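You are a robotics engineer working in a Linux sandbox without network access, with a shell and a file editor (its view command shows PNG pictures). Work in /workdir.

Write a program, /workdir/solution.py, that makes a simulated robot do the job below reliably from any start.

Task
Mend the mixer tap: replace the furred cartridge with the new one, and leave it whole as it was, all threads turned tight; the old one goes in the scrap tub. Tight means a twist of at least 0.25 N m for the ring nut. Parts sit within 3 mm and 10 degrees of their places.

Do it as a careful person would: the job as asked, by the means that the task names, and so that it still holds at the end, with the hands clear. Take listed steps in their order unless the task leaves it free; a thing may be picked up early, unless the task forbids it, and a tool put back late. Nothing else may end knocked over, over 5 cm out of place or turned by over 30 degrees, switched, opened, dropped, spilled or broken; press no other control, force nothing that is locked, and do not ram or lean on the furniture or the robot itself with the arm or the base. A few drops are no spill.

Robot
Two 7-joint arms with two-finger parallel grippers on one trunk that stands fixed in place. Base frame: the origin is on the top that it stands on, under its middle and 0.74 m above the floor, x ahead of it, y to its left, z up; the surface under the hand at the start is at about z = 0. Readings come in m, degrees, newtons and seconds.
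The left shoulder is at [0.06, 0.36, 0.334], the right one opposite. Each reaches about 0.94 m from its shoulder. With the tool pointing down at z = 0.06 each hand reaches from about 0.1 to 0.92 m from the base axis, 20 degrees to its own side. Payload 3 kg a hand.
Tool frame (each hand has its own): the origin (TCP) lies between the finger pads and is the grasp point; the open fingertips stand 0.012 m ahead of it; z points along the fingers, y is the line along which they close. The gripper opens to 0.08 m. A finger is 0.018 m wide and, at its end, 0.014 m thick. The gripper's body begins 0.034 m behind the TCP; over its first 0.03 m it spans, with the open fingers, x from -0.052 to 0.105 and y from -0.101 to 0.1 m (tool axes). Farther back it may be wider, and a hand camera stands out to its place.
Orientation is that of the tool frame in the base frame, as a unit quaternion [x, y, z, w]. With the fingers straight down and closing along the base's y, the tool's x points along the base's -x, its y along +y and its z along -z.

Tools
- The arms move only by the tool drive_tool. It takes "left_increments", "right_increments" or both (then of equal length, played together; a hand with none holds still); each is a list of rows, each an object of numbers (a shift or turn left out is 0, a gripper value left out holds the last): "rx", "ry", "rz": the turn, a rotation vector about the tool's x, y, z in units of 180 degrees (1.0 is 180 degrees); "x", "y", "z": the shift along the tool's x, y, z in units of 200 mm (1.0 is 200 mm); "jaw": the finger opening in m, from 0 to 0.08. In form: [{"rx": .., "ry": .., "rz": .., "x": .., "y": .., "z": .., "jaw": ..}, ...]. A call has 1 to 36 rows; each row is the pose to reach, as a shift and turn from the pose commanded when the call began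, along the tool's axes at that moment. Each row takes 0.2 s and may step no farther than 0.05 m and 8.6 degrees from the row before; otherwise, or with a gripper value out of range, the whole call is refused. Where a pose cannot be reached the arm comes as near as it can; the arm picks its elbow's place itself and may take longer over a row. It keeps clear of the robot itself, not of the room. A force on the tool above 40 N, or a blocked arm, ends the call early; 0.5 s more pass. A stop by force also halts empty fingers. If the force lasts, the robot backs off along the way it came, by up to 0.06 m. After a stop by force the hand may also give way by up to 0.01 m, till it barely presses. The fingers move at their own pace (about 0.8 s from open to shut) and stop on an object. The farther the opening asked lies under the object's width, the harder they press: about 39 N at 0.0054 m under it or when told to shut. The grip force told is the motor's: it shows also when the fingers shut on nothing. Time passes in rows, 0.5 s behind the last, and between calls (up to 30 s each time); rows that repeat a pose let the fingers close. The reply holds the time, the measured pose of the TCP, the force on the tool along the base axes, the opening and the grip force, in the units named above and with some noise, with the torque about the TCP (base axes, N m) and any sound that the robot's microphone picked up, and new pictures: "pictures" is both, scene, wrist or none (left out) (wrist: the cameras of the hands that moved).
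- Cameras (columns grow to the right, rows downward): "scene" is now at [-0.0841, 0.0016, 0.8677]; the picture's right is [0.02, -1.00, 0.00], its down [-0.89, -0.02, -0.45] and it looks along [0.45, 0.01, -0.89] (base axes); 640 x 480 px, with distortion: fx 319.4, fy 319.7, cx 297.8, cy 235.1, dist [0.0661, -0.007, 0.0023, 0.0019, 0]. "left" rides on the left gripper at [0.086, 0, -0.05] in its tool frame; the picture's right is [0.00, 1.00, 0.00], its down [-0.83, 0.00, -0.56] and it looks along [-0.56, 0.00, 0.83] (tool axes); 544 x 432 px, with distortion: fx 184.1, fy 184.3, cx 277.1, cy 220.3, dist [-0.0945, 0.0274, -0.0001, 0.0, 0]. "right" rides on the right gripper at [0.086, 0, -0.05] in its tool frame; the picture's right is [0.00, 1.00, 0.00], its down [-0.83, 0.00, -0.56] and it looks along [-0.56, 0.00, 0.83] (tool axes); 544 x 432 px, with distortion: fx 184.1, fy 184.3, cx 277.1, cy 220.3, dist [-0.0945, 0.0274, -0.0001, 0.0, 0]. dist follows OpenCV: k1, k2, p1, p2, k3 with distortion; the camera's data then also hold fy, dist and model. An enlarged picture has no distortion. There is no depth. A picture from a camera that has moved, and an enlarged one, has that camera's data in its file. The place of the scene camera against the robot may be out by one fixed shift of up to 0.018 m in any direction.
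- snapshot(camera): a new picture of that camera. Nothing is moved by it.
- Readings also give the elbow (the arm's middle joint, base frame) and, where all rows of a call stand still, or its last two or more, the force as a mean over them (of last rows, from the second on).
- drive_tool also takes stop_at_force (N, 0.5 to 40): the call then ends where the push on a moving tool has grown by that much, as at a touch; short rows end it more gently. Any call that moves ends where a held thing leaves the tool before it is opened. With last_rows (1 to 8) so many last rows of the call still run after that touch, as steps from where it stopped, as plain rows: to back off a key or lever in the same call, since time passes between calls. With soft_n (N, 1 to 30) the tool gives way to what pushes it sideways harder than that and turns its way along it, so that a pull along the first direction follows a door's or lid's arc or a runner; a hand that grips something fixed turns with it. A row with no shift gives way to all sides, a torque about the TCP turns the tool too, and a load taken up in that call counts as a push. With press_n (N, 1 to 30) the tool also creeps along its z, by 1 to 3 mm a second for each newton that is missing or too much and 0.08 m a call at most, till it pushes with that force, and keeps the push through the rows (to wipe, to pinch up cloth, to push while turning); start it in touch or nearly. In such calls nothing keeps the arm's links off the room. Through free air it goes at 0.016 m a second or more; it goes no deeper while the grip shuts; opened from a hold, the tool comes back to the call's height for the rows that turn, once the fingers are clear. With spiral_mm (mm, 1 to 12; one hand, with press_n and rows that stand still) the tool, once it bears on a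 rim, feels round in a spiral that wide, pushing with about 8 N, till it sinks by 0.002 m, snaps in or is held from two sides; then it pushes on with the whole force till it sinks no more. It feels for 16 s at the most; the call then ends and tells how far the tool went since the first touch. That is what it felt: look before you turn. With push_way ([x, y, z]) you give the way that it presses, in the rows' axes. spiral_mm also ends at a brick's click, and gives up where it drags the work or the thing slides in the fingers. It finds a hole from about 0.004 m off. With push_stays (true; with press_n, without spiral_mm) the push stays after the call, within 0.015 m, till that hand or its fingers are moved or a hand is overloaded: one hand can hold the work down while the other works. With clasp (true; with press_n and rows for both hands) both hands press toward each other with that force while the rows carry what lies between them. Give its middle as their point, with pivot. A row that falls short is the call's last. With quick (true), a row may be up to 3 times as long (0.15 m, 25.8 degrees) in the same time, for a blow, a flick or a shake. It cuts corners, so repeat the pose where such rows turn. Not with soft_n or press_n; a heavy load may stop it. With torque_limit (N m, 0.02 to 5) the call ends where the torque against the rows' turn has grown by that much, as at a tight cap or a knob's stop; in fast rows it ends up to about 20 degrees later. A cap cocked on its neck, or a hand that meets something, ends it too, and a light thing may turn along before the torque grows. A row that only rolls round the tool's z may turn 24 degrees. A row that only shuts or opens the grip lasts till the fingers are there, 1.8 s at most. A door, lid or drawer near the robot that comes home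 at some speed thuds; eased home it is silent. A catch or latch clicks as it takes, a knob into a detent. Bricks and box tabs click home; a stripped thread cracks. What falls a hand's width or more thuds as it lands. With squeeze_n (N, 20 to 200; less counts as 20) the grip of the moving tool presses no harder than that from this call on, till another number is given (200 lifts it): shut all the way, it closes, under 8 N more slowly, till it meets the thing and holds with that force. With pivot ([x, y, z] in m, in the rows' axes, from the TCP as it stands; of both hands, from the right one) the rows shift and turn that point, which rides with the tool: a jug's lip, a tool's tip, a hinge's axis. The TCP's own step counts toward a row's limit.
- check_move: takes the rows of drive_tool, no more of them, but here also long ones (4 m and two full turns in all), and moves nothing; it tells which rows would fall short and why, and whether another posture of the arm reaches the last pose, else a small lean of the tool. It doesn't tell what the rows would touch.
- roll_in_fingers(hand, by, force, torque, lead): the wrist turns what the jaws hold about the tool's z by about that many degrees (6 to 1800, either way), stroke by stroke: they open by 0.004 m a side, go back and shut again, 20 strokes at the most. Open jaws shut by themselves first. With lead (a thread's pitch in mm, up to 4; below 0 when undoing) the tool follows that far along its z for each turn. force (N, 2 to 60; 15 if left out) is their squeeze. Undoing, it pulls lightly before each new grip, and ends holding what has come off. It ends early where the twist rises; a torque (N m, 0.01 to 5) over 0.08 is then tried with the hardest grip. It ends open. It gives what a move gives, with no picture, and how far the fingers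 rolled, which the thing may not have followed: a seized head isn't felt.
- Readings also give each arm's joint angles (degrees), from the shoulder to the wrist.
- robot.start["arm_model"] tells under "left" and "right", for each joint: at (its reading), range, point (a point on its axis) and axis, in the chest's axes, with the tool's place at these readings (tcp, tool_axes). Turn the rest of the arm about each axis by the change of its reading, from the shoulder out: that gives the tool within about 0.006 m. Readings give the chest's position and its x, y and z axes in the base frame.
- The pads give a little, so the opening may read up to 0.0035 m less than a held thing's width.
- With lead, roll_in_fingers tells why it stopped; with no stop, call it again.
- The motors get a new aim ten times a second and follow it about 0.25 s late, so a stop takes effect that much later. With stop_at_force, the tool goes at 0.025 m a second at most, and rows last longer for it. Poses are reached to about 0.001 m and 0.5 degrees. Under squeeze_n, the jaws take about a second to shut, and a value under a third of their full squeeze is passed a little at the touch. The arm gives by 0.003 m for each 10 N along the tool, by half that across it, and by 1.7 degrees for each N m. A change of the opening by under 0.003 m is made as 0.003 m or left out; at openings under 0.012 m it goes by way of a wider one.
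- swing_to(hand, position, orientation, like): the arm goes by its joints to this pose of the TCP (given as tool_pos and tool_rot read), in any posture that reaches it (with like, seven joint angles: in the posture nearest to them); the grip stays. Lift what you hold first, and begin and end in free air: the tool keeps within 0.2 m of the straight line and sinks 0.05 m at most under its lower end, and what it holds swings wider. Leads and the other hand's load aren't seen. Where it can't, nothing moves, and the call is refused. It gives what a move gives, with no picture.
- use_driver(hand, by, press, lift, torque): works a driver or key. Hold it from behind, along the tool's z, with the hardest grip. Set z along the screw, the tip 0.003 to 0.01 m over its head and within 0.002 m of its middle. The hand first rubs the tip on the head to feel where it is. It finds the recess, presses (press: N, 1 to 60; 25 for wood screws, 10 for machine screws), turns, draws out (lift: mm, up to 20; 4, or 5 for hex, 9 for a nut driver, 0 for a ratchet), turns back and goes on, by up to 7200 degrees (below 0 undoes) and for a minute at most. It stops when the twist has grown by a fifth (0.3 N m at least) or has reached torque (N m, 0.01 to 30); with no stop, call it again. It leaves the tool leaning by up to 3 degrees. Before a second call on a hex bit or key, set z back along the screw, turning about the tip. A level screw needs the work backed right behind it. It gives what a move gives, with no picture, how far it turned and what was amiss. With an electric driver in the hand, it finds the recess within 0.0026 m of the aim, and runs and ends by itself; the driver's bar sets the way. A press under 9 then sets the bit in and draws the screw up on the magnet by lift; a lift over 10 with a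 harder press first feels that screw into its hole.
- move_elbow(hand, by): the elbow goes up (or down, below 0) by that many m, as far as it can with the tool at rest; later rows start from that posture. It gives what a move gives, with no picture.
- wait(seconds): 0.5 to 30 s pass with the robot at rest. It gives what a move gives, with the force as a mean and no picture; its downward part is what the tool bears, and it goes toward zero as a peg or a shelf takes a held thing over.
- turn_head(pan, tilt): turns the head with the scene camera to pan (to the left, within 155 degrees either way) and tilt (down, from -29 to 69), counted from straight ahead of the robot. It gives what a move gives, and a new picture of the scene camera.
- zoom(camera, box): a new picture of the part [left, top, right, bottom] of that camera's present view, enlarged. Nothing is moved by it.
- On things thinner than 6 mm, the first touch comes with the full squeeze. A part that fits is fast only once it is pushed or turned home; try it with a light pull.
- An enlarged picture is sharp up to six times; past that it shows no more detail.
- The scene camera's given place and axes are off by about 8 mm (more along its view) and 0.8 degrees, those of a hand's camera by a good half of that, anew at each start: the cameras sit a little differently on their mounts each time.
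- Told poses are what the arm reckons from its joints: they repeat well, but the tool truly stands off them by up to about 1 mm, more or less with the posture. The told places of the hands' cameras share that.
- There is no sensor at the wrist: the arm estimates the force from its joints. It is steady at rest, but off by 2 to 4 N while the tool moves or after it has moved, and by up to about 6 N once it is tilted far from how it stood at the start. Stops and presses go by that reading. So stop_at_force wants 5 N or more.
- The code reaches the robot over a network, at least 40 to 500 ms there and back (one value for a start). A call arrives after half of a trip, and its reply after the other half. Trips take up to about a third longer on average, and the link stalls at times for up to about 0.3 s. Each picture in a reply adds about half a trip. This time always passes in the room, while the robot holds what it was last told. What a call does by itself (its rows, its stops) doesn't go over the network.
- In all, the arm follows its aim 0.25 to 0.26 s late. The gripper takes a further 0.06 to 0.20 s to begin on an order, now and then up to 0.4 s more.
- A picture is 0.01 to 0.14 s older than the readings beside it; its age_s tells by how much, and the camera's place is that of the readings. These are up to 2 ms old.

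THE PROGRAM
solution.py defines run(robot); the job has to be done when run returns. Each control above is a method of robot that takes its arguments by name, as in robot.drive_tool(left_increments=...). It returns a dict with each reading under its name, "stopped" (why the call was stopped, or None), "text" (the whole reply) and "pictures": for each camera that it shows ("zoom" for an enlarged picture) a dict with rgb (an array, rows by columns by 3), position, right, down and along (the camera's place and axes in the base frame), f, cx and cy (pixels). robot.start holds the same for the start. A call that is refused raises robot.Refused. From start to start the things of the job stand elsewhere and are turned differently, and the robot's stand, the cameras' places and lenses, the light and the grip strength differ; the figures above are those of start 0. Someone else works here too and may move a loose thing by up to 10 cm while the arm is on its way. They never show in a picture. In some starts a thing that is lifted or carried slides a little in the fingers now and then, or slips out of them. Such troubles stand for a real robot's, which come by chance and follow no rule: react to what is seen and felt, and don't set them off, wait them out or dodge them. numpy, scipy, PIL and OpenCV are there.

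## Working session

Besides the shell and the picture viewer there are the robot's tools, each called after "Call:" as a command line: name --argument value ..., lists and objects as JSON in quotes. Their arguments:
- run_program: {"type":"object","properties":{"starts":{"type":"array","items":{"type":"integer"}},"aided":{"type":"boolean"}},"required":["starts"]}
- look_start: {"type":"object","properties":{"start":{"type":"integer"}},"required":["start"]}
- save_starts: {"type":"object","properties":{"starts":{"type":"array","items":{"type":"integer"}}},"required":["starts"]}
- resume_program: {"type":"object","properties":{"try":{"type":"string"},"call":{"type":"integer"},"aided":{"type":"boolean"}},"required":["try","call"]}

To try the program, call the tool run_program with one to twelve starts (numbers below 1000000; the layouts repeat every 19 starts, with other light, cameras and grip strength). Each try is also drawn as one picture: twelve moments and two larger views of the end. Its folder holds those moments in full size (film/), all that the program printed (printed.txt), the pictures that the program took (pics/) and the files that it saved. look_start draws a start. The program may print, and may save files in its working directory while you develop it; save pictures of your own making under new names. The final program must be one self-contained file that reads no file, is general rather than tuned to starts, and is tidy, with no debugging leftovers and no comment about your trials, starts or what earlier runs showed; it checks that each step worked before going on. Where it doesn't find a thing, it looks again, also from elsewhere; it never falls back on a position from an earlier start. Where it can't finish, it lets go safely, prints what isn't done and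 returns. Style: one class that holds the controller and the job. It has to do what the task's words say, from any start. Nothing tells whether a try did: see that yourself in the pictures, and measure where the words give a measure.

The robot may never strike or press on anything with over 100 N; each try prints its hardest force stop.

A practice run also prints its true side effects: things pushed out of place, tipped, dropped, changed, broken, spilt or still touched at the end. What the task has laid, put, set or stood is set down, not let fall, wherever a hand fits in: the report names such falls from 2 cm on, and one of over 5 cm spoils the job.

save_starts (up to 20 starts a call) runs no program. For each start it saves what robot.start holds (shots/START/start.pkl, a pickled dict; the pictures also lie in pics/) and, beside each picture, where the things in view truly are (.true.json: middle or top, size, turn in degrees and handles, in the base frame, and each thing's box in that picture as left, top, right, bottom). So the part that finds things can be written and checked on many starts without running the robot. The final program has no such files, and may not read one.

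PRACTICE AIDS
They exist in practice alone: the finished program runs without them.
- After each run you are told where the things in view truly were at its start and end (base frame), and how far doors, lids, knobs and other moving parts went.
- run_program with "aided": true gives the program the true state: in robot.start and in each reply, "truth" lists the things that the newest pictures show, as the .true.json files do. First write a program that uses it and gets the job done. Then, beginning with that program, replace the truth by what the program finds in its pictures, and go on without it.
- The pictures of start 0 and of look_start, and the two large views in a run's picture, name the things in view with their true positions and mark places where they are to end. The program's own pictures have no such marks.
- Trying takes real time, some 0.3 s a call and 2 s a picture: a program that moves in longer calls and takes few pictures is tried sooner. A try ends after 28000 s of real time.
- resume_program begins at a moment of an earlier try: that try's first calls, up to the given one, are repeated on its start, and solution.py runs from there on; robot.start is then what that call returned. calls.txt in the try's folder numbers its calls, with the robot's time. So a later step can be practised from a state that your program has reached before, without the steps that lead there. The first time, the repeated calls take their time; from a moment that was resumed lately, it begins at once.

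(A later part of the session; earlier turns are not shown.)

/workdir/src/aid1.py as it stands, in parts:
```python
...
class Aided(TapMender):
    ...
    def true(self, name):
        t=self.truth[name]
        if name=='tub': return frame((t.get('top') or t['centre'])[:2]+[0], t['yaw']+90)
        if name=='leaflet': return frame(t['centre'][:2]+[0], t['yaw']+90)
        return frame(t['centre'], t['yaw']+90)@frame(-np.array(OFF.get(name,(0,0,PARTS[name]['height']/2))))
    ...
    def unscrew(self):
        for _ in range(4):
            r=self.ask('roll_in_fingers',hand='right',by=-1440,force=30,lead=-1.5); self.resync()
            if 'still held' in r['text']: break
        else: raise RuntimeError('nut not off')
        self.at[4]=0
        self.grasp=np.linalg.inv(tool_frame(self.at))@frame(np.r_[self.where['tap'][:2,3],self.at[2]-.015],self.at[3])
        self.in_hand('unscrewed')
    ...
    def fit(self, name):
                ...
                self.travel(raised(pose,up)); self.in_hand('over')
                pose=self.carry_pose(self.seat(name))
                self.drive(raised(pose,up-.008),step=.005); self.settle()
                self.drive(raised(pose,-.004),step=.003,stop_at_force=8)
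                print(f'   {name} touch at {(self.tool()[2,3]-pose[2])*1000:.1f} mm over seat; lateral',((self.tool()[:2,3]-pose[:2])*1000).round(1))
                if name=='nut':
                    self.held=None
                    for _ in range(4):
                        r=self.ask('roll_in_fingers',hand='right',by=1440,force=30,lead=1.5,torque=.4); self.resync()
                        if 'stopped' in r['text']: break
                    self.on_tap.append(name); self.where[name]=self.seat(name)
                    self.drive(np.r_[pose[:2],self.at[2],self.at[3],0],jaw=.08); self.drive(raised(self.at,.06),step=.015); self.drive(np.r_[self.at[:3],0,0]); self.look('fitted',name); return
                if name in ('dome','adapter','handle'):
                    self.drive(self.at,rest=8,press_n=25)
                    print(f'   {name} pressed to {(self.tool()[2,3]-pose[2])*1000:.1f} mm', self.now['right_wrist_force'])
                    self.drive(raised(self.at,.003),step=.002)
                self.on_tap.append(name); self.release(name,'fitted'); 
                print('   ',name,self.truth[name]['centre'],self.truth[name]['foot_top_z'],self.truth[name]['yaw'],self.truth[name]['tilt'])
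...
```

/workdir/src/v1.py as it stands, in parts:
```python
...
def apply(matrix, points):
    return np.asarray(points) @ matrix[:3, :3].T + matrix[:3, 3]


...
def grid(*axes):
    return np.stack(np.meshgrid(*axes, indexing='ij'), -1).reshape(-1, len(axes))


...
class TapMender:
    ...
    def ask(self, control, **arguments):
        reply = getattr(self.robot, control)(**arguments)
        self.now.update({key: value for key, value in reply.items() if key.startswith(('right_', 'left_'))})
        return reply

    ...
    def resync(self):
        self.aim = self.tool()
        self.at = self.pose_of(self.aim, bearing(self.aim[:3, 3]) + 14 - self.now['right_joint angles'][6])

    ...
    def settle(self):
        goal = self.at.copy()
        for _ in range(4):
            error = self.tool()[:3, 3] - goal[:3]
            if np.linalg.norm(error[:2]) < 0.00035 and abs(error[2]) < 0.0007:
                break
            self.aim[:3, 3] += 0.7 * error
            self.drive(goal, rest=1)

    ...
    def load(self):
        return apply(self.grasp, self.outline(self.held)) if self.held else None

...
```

Call:
run_program --starts '[0,1]' --aided true

```text
start 0: the program ran to its end; ended at 216 s after 124 calls; force stops 0; side effects: none; picture: runs/020_start0/film.png
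truly, at the start (base frame, m): new cartridge middle [0.297, 0.049, 0.04], turned -61.0 degrees; dome cover middle [0.305, 0.2, 0.135], turned -90.0 degrees; mixer handle middle [0.268, 0.2, 0.174], turned -90.0 degrees; scrap tub top [0.294, -0.166, 0.004], turned -54.0 degrees; leaflet middle [0.561, 0.079, 0.133], turned -74.0 degrees
truly, at the end (base frame, m): new cartridge middle [0.297, 0.049, 0.04], turned -61.0 degrees; hot stop ring middle [0.44, -0.22, 0.005], turned -90.0 degrees; stem adapter middle [0.4, -0.04, 0.008], turned -90.0 degrees; ring nut middle [0.305, 0.2, 0.138], turned 22.0 degrees; dome cover middle [0.4, -0.32, 0.017], turned -90.0 degrees; mixer handle middle [0.163, -0.02, 0.018], turned -90.0 degrees; furred cartridge middle [0.303, 0.2, 0.135], turned -90.0 degrees; scrap tub top [0.294, -0.166, 0.004], turned -54.0 degrees; leaflet middle [0.561, 0.079, 0.133], turned -74.0 degrees; scrap tub middle [0.294, -0.166, 0.02], turned -54.0 degrees
34.0 pick handle [ 0.305  0.2    0.176  0.    -0.   ]
      52.2 drive_tool ['heard: pop'] z 0.1873 F [0.3, 0.6, -1.8] w 0.0458
      61.3 drive_tool ['stopped in row 6 (right hand): force'] z 0.0199 F [1.8, -1.5, 0.0] w 0.046
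64.0 pick adapter [ 0.305  0.2    0.179  0.    -0.   ]
      86.7 drive_tool ['stopped in row 7 (right hand): force'] z 0.0161 F [0.1, -0.3, 3.0] w 0.0146
89.0 pick ring [ 0.305  0.2    0.166  0.    -0.   ]
      113.3 drive_tool ['stopped in row 6 (right hand): force'] z 0.0138 F [1.3, -0.7, 1.4] w 0.024
115.6 pick dome [ 0.305  0.2    0.143  0.    -0.   ]
      127.4 drive_tool ['heard: pop'] z 0.1551 F [1.5, -1.2, -1.0] w 0.0548
      138.8 drive_tool ['stopped in row 6 (right hand): force'] z 0.0255 F [0.6, -1.5, 1.4] w 0.0548
141.3 pick nut [ 0.305  0.2    0.142  0.    -0.   ]
      215.9 roll_in_fingers ['fingers rolled: -831.0', 'strokes: 6'] z 0.1447 F [1.7, 0.0, 1.0] w 0.0736
FAILED nut not off

start 1: the program ran to its end; ended at 239 s after 122 calls; force stops 0; side effects: none; picture: runs/020_start1/film.png
truly, at the start (base frame, m): new cartridge middle [0.273, -0.073, 0.04], turned 28.0 degrees; dome cover middle [0.355, 0.05, 0.135], turned -90.0 degrees; mixer handle middle [0.318, 0.05, 0.174], turned -90.0 degrees; scrap tub top [0.308, -0.241, 0.004], turned 26.0 degrees; leaflet middle [0.567, -0.037, 0.133], turned -96.0 degrees
truly, at the end (base frame, m): new cartridge middle [0.273, -0.073, 0.04], turned 28.0 degrees; stem adapter middle [0.483, -0.35, 0.008], turned -89.0 degrees; ring nut middle [0.355, 0.05, 0.137], turned -29.0 degrees; dome cover middle [0.48, -0.44, 0.017], turned -90.0 degrees; mixer handle middle [0.363, -0.38, 0.018], turned -90.0 degrees; furred cartridge middle [0.353, 0.05, 0.135], turned -90.0 degrees; scrap tub top [0.308, -0.241, 0.004], turned 26.0 degrees; leaflet middle [0.567, -0.037, 0.133], turned -96.0 degrees; scrap tub middle [0.308, -0.241, 0.02], turned 26.0 degrees
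39.1 pick handle [ 0.355  0.05   0.176  0.    -0.   ]
      59.1 drive_tool ['heard: pop'] z 0.1877 F [-0.3, 1.1, -4.0] w 0.0457
      70.9 drive_tool ['stopped in row 6 (right hand): force'] z 0.0199 F [-0.6, -0.6, 0.1] w 0.046
73.9 pick adapter [ 0.355  0.05   0.179  0.    -0.   ]
      98.2 drive_tool ['heard: thud', 'stopped in row 17 (right hand): the held thing left the tool; the commanded pose is now the measured one'] z 0.2046 F [-0.8, 1.9, -1.6] w 0.0
   !!!! SLIP adapter at [ 0.4987 -0.3977  0.2046  0.1146 -0.0002] 0.0
   truth {'name': 'stem adapter', 'centre': [0.483, -0.35, 0.008], 'size': [0.015, 0.015, 0.016], 'yaw': -89.0, 'tilt': 0, 'foot_top_z': [0.0, 0.016]} True
101.0 pick ring [ 0.355  0.05   0.166  0.    -0.   ]
      126.9 drive_tool ['stopped in row 7 (right hand): force'] z 0.0136 F [0.2, 1.5, -0.4] w 0.024
129.9 pick dome [ 0.355  0.05   0.143  0.    -0.   ]
      144.2 drive_tool ['heard: pop'] z 0.1547 F [0.4, -1.6, -1.6] w 0.055
      157.4 drive_tool ['stopped in row 7 (right hand): force'] z 0.0241 F [-0.2, -0.2, -0.5] w 0.055
160.5 pick nut [ 0.355  0.05   0.142  0.    -0.   ]
      238.8 roll_in_fingers ['fingers rolled: -781.0', 'strokes: 6'] z 0.1456 F [-1.2, 0.0, -2.5] w 0.0735
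FAILED nut not off
```

```bash
cd /workdir; python3 - <<'E'
s=open('src/aid1.py').read()
s=s.replace("""        r=self.ask('roll_in_fingers',hand='right',by=-1440,force=30,lead=-1.5); self.resync()
        if 'still held' not in r['text']: raise RuntimeError('nut not off')
""","""        for _ in range(4):
            r=self.ask('roll_in_fingers',hand='right',by=-1440,force=30,lead=-1.5); self.resync()
            if 'still held' in r['text']: break
        else: raise RuntimeError('nut not off')
""")
s=s.replace("""                    self.ask('roll_in_fingers',hand='right',by=1440,force=30,lead=1.5,torque=.4); self.resync()
""","""                    for _ in range(4):
                        r=self.ask('roll_in_fingers',hand='right',by=1440,force=30,lead=1.5,torque=.4); self.resync()
                        if 'stopped' in r['text']: break
""")
open('src/aid1.py','w').write(s)
E
cat src/v1.py src/aid1.py > solution.py
```

```text
(no output)
```

Call:
run_program --starts '[0,1,2,3]' --aided true

```text
start 0: the program ran to its end; ended at 247 s after 125 calls; force stops 0; side effects: mx nut is still touched; picture: runs/021_start0/film.png
truly, at the start (base frame, m): new cartridge middle [0.297, 0.049, 0.04], turned -61.0 degrees; dome cover middle [0.305, 0.2, 0.135], turned -90.0 degrees; mixer handle middle [0.268, 0.2, 0.174], turned -90.0 degrees; scrap tub top [0.294, -0.166, 0.004], turned -54.0 degrees; leaflet middle [0.561, 0.079, 0.133], turned -74.0 degrees
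truly, at the end (base frame, m): new cartridge middle [0.297, 0.049, 0.04], turned -61.0 degrees; hot stop ring middle [0.44, -0.22, 0.005], turned -90.0 degrees; stem adapter middle [0.4, -0.04, 0.008], turned -90.0 degrees; ring nut middle [0.305, 0.2, 0.198], turned 21.0 degrees; dome cover middle [0.399, -0.32, 0.017], turned -90.0 degrees; mixer handle middle [0.163, -0.02, 0.018], turned -90.0 degrees; furred cartridge middle [0.303, 0.2, 0.135], turned -90.0 degrees; scrap tub top [0.294, -0.166, 0.004], turned -54.0 degrees; leaflet middle [0.561, 0.079, 0.133], turned -74.0 degrees; scrap tub middle [0.294, -0.166, 0.02], turned -54.0 degrees
34.7 pick handle [ 0.305  0.2    0.176  0.    -0.   ]
      48.5 drive_tool ['heard: pop'] z 0.1876 F [1.7, 0.9, -2.0] w 0.0458
      57.6 drive_tool ['stopped in row 7 (right hand): force'] z 0.0199 F [-0.4, -0.2, 0.8] w 0.046
60.3 pick adapter [ 0.305  0.2    0.179  0.    -0.   ]
      78.8 drive_tool ['stopped in row 7 (right hand): force'] z 0.0164 F [1.3, -0.7, 0.8] w 0.0146
81.3 pick ring [ 0.305  0.2    0.166  0.    -0.   ]
      105.4 drive_tool ['stopped in row 7 (right hand): force'] z 0.013 F [-0.4, -0.9, 2.3] w 0.024
107.7 pick dome [ 0.305  0.2    0.143  0.    -0.   ]
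      119.5 drive_tool ['heard: pop'] z 0.1553 F [1.5, -0.9, -1.8] w 0.0548
      131.1 drive_tool ['stopped in row 6 (right hand): force'] z 0.0255 F [0.9, -1.1, -0.1] w 0.0548
133.6 pick nut [ 0.305  0.2    0.142  0.    -0.   ]
      210.1 roll_in_fingers ['fingers rolled: -831.0', 'strokes: 6'] z 0.1451 F [1.9, -0.1, -0.4] w 0.0736
      243.0 roll_in_fingers ['fingers rolled: -360.0', 'strokes: 3', 'stopped: it has come off its thread and is still held'] z 0.1509 F [1.2, 0.1, -1.7] w 0.0486
      246.3 check_move ['right hand would fall short: row 4, 5, 6 (row 4: joint 2, 7 at its end (1 is at the shoulder); short by 0.066 m and 138.0 degrees; another posture of the arm reaches the last pose)'] z 0.2048 F [2.3, 0.2, -2.7] w 0.0484
      246.3 check_move ['right hand would fall short: row 5, 6, 7, 8 (row 5: joint 2, 7 at its end (1 is at the shoulder); short by 0.002 m and 129.0 degrees; another posture of the arm reaches the last pose)'] z 0.2048 F [2.3, 0.2, -2.7] w 0.0484
FAILED no free way to [ 0.5   -0.301  0.045  0.    -0.   ]

start 1: the program ran to its end; ended at 279 s after 131 calls; force stops 0; side effects: mx nut is still touched; picture: runs/021_start1/film.png
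truly, at the start (base frame, m): new cartridge middle [0.273, -0.073, 0.04], turned 28.0 degrees; dome cover middle [0.355, 0.05, 0.135], turned -90.0 degrees; mixer handle middle [0.318, 0.05, 0.174], turned -90.0 degrees; scrap tub top [0.308, -0.241, 0.004], turned 26.0 degrees; leaflet middle [0.567, -0.037, 0.133], turned -96.0 degrees
truly, at the end (base frame, m): new cartridge middle [0.273, -0.073, 0.04], turned 28.0 degrees; stem adapter middle [0.5, -0.4, 0.008], turned -90.0 degrees; ring nut middle [0.355, 0.049, 0.197], turned -40.0 degrees; dome cover middle [0.401, -0.12, 0.017], turned -90.0 degrees; mixer handle middle [0.363, -0.38, 0.018], turned -90.0 degrees; furred cartridge middle [0.353, 0.05, 0.135], turned -90.0 degrees; scrap tub top [0.308, -0.241, 0.004], turned 26.0 degrees; leaflet middle [0.567, -0.037, 0.133], turned -96.0 degrees; scrap tub middle [0.308, -0.241, 0.02], turned 26.0 degrees
39.1 pick handle [ 0.355  0.05   0.176  0.    -0.   ]
      55.6 drive_tool ['heard: pop'] z 0.188 F [-1.1, -0.6, -3.0] w 0.0457
      67.5 drive_tool ['stopped in row 6 (right hand): force'] z 0.0202 F [-5.5, -0.2, 9.2] w 0.046
70.3 pick adapter [ 0.355  0.05   0.179  0.    -0.   ]
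      99.7 drive_tool ['stopped in row 7 (right hand): force'] z 0.0164 F [-1.5, 1.3, 1.6] w 0.0147
102.5 pick ring [ 0.355  0.05   0.166  0.    -0.   ]
      133.5 drive_tool ['stopped in row 7 (right hand): force'] z 0.0123 F [-0.5, 0.7, -0.5] w 0.024
136.3 pick dome [ 0.355  0.05   0.143  0.    -0.   ]
      151.8 drive_tool ['heard: pop'] z 0.1553 F [-1.4, -0.4, -1.9] w 0.055
      162.9 drive_tool ['stopped in row 7 (right hand): force'] z 0.0244 F [0.0, 1.7, -0.3] w 0.055
165.7 pick nut [ 0.355  0.05   0.142  0.    -0.   ]
      241.8 roll_in_fingers ['fingers rolled: -781.0', 'strokes: 6'] z 0.1449 F [-0.1, -0.1, -2.0] w 0.0735
      274.3 roll_in_fingers ['fingers rolled: -350.0', 'strokes: 3', 'stopped: it has come off its thread and is still held'] z 0.1513 F [-3.0, -0.2, -2.3] w 0.0485
FAILED no spot

start 2: the program ran to its end; ended at 242 s after 131 calls; force stops 0; side effects: mx nut is still touched; picture: runs/021_start2/film.png
truly, at the start (base frame, m): new cartridge middle [0.14, -0.027, 0.04], turned 134.0 degrees; dome cover middle [0.255, 0.2, 0.135], turned -90.0 degrees; mixer handle middle [0.218, 0.2, 0.174], turned -90.0 degrees; scrap tub top [0.18, -0.174, 0.004], turned -57.0 degrees; leaflet middle [0.476, 0.27, 0.133], turned -80.0 degrees
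truly, at the end (base frame, m): new cartridge middle [0.14, -0.027, 0.04], turned 134.0 degrees; hot stop ring middle [0.46, -0.1, 0.005], turned -90.0 degrees; stem adapter middle [0.361, -0.1, 0.008], turned -90.0 degrees; ring nut middle [0.255, 0.199, 0.196], turned 17.0 degrees; dome cover middle [0.561, -0.08, 0.017], turned -90.0 degrees; mixer handle middle [0.283, -0.02, 0.018], turned -90.0 degrees; furred cartridge middle [0.253, 0.2, 0.135], turned -90.0 degrees; scrap tub top [0.18, -0.174, 0.004], turned -57.0 degrees; leaflet middle [0.476, 0.27, 0.133], turned -80.0 degrees; scrap tub middle [0.18, -0.174, 0.02], turned -57.0 degrees
      23.6 check_move ['right hand would fall short: row 2, 3 (row 2: the arm would meet the other arm; short by 0.024 m and 0.0 degrees; no clear posture reaches the last pose from here; it does with the tool turned by [0.0, 15.0, 0.0] degrees about the'] z 0.2144 F [-0.7, -0.3, 0.8] w 0.08
      23.6 check_move ['right hand would fall short: row 4, 5 (row 4: the arm would meet the other arm; short by 0.018 m and 0.0 degrees; no clear posture reaches the last pose from here; it does with the tool turned by [0.0, 15.0, 0.0] degrees about the'] z 0.2144 F [-0.7, -0.3, 0.8] w 0.08
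   calib view out (0.06, 0) 0.23 90
      29.1 check_move ['right hand would fall short: row 3, 4, 5 (row 3: the arm would meet the other arm; short by 0.0 m and 60.0 degrees; another posture of the arm reaches the last pose)'] z 0.2695 F [-0.8, 0.2, 0.9] w 0.08
29.1 pick handle [ 0.255  0.2    0.176  0.    -0.   ]
      50.6 drive_tool ['heard: pop'] z 0.1886 F [-1.8, 0.2, -1.5] w 0.0458
      58.8 drive_tool ['stopped in row 6 (right hand): force'] z 0.0203 F [-1.5, 0.1, 0.9] w 0.046
61.4 pick adapter [ 0.255  0.2    0.179  0.    -0.   ]
      81.2 drive_tool ['stopped in row 7 (right hand): force'] z 0.0157 F [-0.9, -0.2, 0.2] w 0.0147
83.5 pick ring [ 0.255  0.2    0.166  0.    -0.   ]
      101.9 drive_tool ['stopped in row 7 (right hand): force'] z 0.0128 F [-0.7, 0.5, 1.3] w 0.0239
104.3 pick dome [ 0.255  0.2    0.143  0.    -0.   ]
      115.6 drive_tool ['heard: pop'] z 0.1549 F [-0.7, -0.3, -1.4] w 0.0548
      126.1 drive_tool ['stopped in row 7 (right hand): force'] z 0.025 F [-1.6, -0.1, 1.7] w 0.0548
129.0 pick nut [ 0.255  0.2    0.142  0.    -0.   ]
      205.5 roll_in_fingers ['fingers rolled: -841.0', 'strokes: 6'] z 0.1455 F [0.0, 0.3, 0.6] w 0.0735
      238.4 roll_in_fingers ['fingers rolled: -360.0', 'strokes: 3', 'stopped: it has come off its thread and is still held'] z 0.1521 F [0.2, -0.2, 0.0] w 0.0475
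      241.2 check_move ['right hand would fall short: row 4, 5, 6 (row 4: joint 2, 7 at its end (1 is at the shoulder); short by 0.046 m and 126.0 degrees; another posture of the arm reaches the last pose)'] z 0.2037 F [-1.5, 0.0, -1.6] w 0.0475
      241.2 check_move ['right hand would fall short: row 5, 6, 7, 8 (row 5: joint 2, 7 at its end (1 is at the shoulder); short by 0.001 m and 133.0 degrees; another posture of the arm reaches the last pose)'] z 0.2037 F [-1.5, 0.0, -1.6] w 0.0475
FAILED no free way to [ 0.399 -0.18   0.045  0.    -0.   ]

start 3: the program crashed; ended at 8 s after 4 calls; force stops 0; side effects: none; picture: runs/021_start3/film.png
truly, at the start (base frame, m): new cartridge middle [0.36, 0.01, 0.04], turned -115.0 degrees; dome cover middle [0.355, 0.15, 0.135], turned -90.0 degrees; mixer handle middle [0.318, 0.15, 0.174], turned -90.0 degrees; scrap tub top [0.369, -0.174, 0.004], turned -167.0 degrees
truly, at the end (base frame, m): new cartridge middle [0.36, 0.01, 0.04], turned -115.0 degrees; dome cover middle [0.355, 0.15, 0.135], turned -90.0 degrees; mixer handle middle [0.318, 0.15, 0.174], turned -90.0 degrees; scrap tub top [0.369, -0.174, 0.004], turned -167.0 degrees
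Traceback (most recent call last):
  File "solution.py", line 450, in run
    try: a.job(); print('DONE')
         ~~~~~^^
  File "solution.py", line 435, in job
    for n in ('leaflet','tub'): self.where[n]=self.true(n)
                                              ~~~~~~~~~^^^
  File "solution.py", line 244, in true
    t=self.truth[name]
      ~~~~~~~~~~^^^^^^
KeyError: 'leaflet'
```

```bash
cd /workdir; cat > dev/sv.py <<'E'
import sys, pickle, json, glob, numpy as np, cv2
sys.path.insert(0,'/workdir/src')
from v1 import *
from PIL import Image
np.set_printoptions(precision=3, suppress=True, linewidth=200)
def picture(p):
    m=np.eye(4); m[:3,:3]=np.array([p['right'],p['down'],p['along']]).T; m[:3,3]=p['position']
    return dict(rgb=p['rgb'],camera=m,f=np.array([p['f'],p.get('fy',p['f'])]),c=np.array([p['cx'],p['cy']]),dist=p.get('dist'))
def project(p,P):
    c=apply(np.linalg.inv(p['camera']),P); u=c[...,:2]/np.maximum(c[...,2:],1e-3)
    if p['dist'] is not None:
        r2=np.minimum((u**2).sum(-1,keepdims=True),4); u=u*(1+p['dist'][0]*r2+p['dist'][1]*r2*r2)
    return u*p['f']+p['c']
def ortho(p,z,res=.004):
    xs=np.arange(.05,.8,res); ys=np.arange(-.5,.5,res)
    P=grid(xs,ys,[z]).reshape(len(xs),len(ys),3); uv=project(p,P).astype(np.float32)
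    return cv2.remap(p['rgb'].astype(np.float32),uv[...,0],uv[...,1],cv2.INTER_LINEAR),P
def tint(im,ref):
    l=np.log(im+8)-np.log(ref+8)
    return np.stack([l[...,1],l[...,0]-l[...,1],l[...,2]-l[...,1]],-1)
if __name__=='__main__':
    ims=[]
    for s in range(19):
        st=pickle.load(open(f'shots/{s}/start.pkl','rb')); p=picture(st['pictures']['scene'])
        T={t['name']:t for t in json.load(open(glob.glob(f'shots/{s}/pics/*scene.true.json')[0]))['things']}
        im,P=ortho(p,.02); ref=np.median(im[:90].reshape(-1,3),0); t=tint(im,ref)
        def at(xy,r=2):
            i,j=int((xy[0]-.05)/.004),int((xy[1]+.5)/.004); return np.median(t[i-r:i+r+1,j-r:j+r+1].reshape(-1,3),0)
        d=T['dome cover']['centre']
        print(s,ref,'block',at([d[0],d[1]-.045]),'tub',at(T['scrap tub']['top'],6), 'leaf',at(T['leaflet']['centre'],8) if 'leaflet' in T else None)
        ims.append(np.clip(128+t[::-1,::-1][...,[1,0,2]]*[500,100,400],0,255).astype(np.uint8))
    ims.append(ims[0]*0)
    Image.fromarray(np.vstack([np.hstack(ims[i:i+5]) for i in range(0,20,5)])).resize((1875,1128)).save('/tmp/a.png')
E
python3 dev/sv.py
```

```text
0 [159.531 153.645 129.494] block [-0.565  0.172 -0.143] tub [-0.531 -0.056  0.148] leaf [ 0.093 -0.019  0.088]
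1 [169.193 164.596 138.18 ] block [-0.594  0.145 -0.114] tub [-0.438 -0.049  0.131] leaf [-0.084 -0.009  0.062]
2 [144.688 138.15  114.474] block [-0.55   0.18  -0.152] tub [-0.329 -0.055  0.144] leaf [ 0.27  -0.019  0.092]
3 [163.691 146.629 114.653] block [-0.744  0.144 -0.088] tub [-0.458 -0.046  0.134] leaf None
4 [136.    129.055 105.   ] block [-0.553  0.188 -0.158] tub [-0.408 -0.055  0.139] leaf [ 0.028 -0.017  0.081]
5 [155.802 141.434 112.743] block [-0.485  0.2   -0.175] tub [-0.514 -0.049  0.132] leaf [ 0.148 -0.017  0.089]Traceback (most recent call last):
  File "/workdir/dev/sv.py", line 30, in <module>
    print(s,ref,'block',at([d[0],d[1]-.045]),'tub',at(T['scrap tub']['top'],6), 'leaf',at(T['leaflet']['centre'],8) if 'leaflet' in T else None)
                                                      ~~~~~~~~~~~~~~^^^^^^^
KeyError: 'top'
```

View /tmp/a.png

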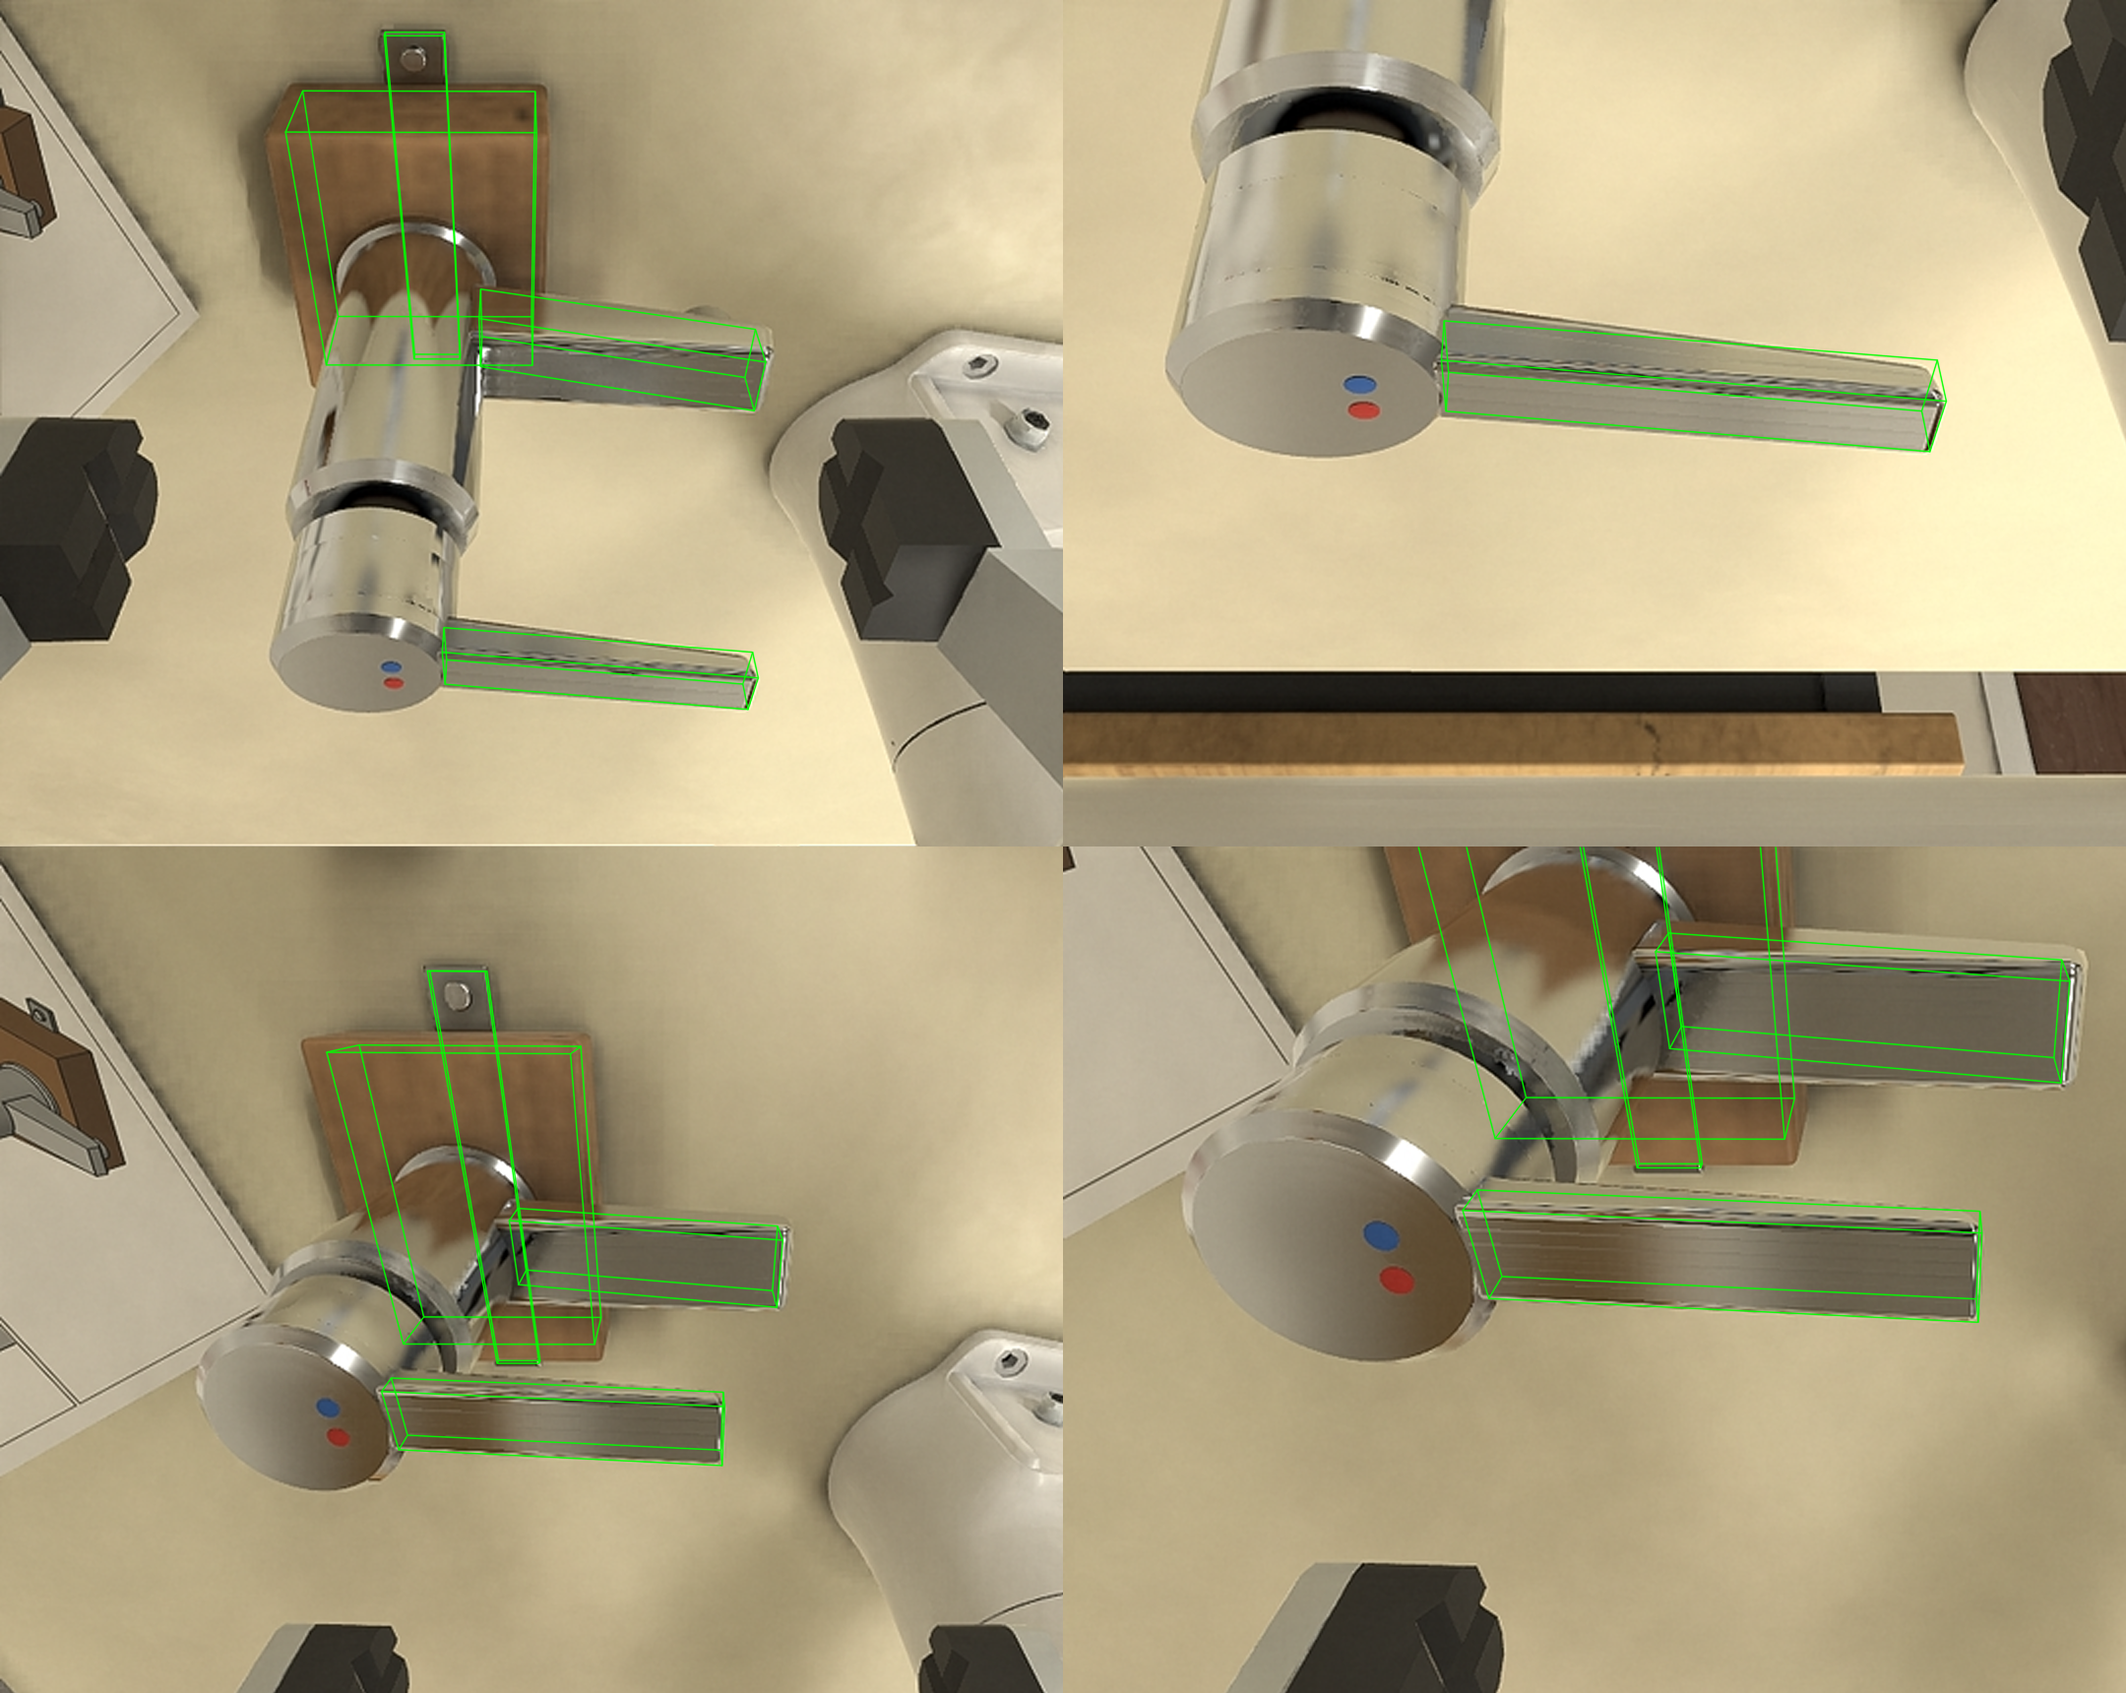

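```bash
cd /workdir; sed -i "s/at(T\['scrap tub'\]\['top'\],6)/at(T['scrap tub'].get('top') or T['scrap tub']['centre'],6)/" dev/sv.py; python3 dev/sv.py
```

```text
0 [159.531 153.645 129.494] block [-0.565  0.172 -0.143] tub [-0.531 -0.056  0.148] leaf [ 0.093 -0.019  0.088]
1 [169.193 164.596 138.18 ] block [-0.594  0.145 -0.114] tub [-0.438 -0.049  0.131] leaf [-0.084 -0.009  0.062]
2 [144.688 138.15  114.474] block [-0.55   0.18  -0.152] tub [-0.329 -0.055  0.144] leaf [ 0.27  -0.019  0.092]
3 [163.691 146.629 114.653] block [-0.744  0.144 -0.088] tub [-0.458 -0.046  0.134] leaf None
4 [136.    129.055 105.   ] block [-0.553  0.188 -0.158] tub [-0.408 -0.055  0.139] leaf [ 0.028 -0.017  0.081]
5 [155.802 141.434 112.743] block [-0.485  0.2   -0.175] tub [-0.514 -0.049  0.132] leaf [ 0.148 -0.017  0.089]
6 [161.779 158.239 132.869] block [-0.615  0.112 -0.107] tub [-0.473 -0.058  0.132] leaf [-0.025 -0.014  0.068]
7 [173.12  158.125 122.896] block [-0.562  0.191 -0.153] tub [-0.519 -0.051  0.146] leaf [ 0.114 -0.022  0.099]
8 [159.438 149.774 120.812] block [-0.64   0.178 -0.152] tub [-0.413 -0.054  0.134] leaf [ 0.029 -0.013  0.071]
9 [132.981 119.625  96.138] block [-0.634  0.197 -0.153] tub [-0.487 -0.049  0.136] leaf [ 0.004 -0.011  0.076]
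10 [156.308 147.722 119.856] block [-0.698  0.112 -0.036] tub [-0.281 -0.058  0.154] leaf [ 0.16  -0.018  0.095]
11 [177.812 160.245 122.068] block [-0.662  0.202 -0.177] tub [-0.407 -0.051  0.147] leaf [ 0.03  -0.013  0.077]
12 [135.894 119.497  94.438] block [-0.631  0.177 -0.122] tub [-0.444 -0.052  0.153] leaf [ 0.006 -0.016  0.079]
13 [182.165 166.396 134.487] block [-0.664  0.01   0.003] tub [-0.384 -0.049  0.13 ] leaf [ 0.009 -0.011  0.071]
14 [171.6   154.256 118.653] block [-0.496  0.195 -0.15 ] tub [-0.38  -0.05   0.152] leaf [ 0.138 -0.022  0.101]
15 [137.664 134.332 112.982] block [-0.672  0.182 -0.145] tub [-0.281 -0.062  0.156] leaf [ 0.019 -0.015  0.083]
16 [178.938 166.143 134.797] block [-0.529  0.193 -0.166] tub [-0.674 -0.048  0.127] leaf [ 0.13  -0.021  0.085]
17 [197.906 183.188 156.969] block [-0.586  0.161 -0.147] tub [-0.486 -0.051  0.131] leaf [-0.046 -0.014  0.068]
18 [184.438 170.508 146.426] block [-0.544  0.183 -0.158] tub [-0.161 -0.063  0.141] leaf [ 0.075 -0.021  0.072]
```

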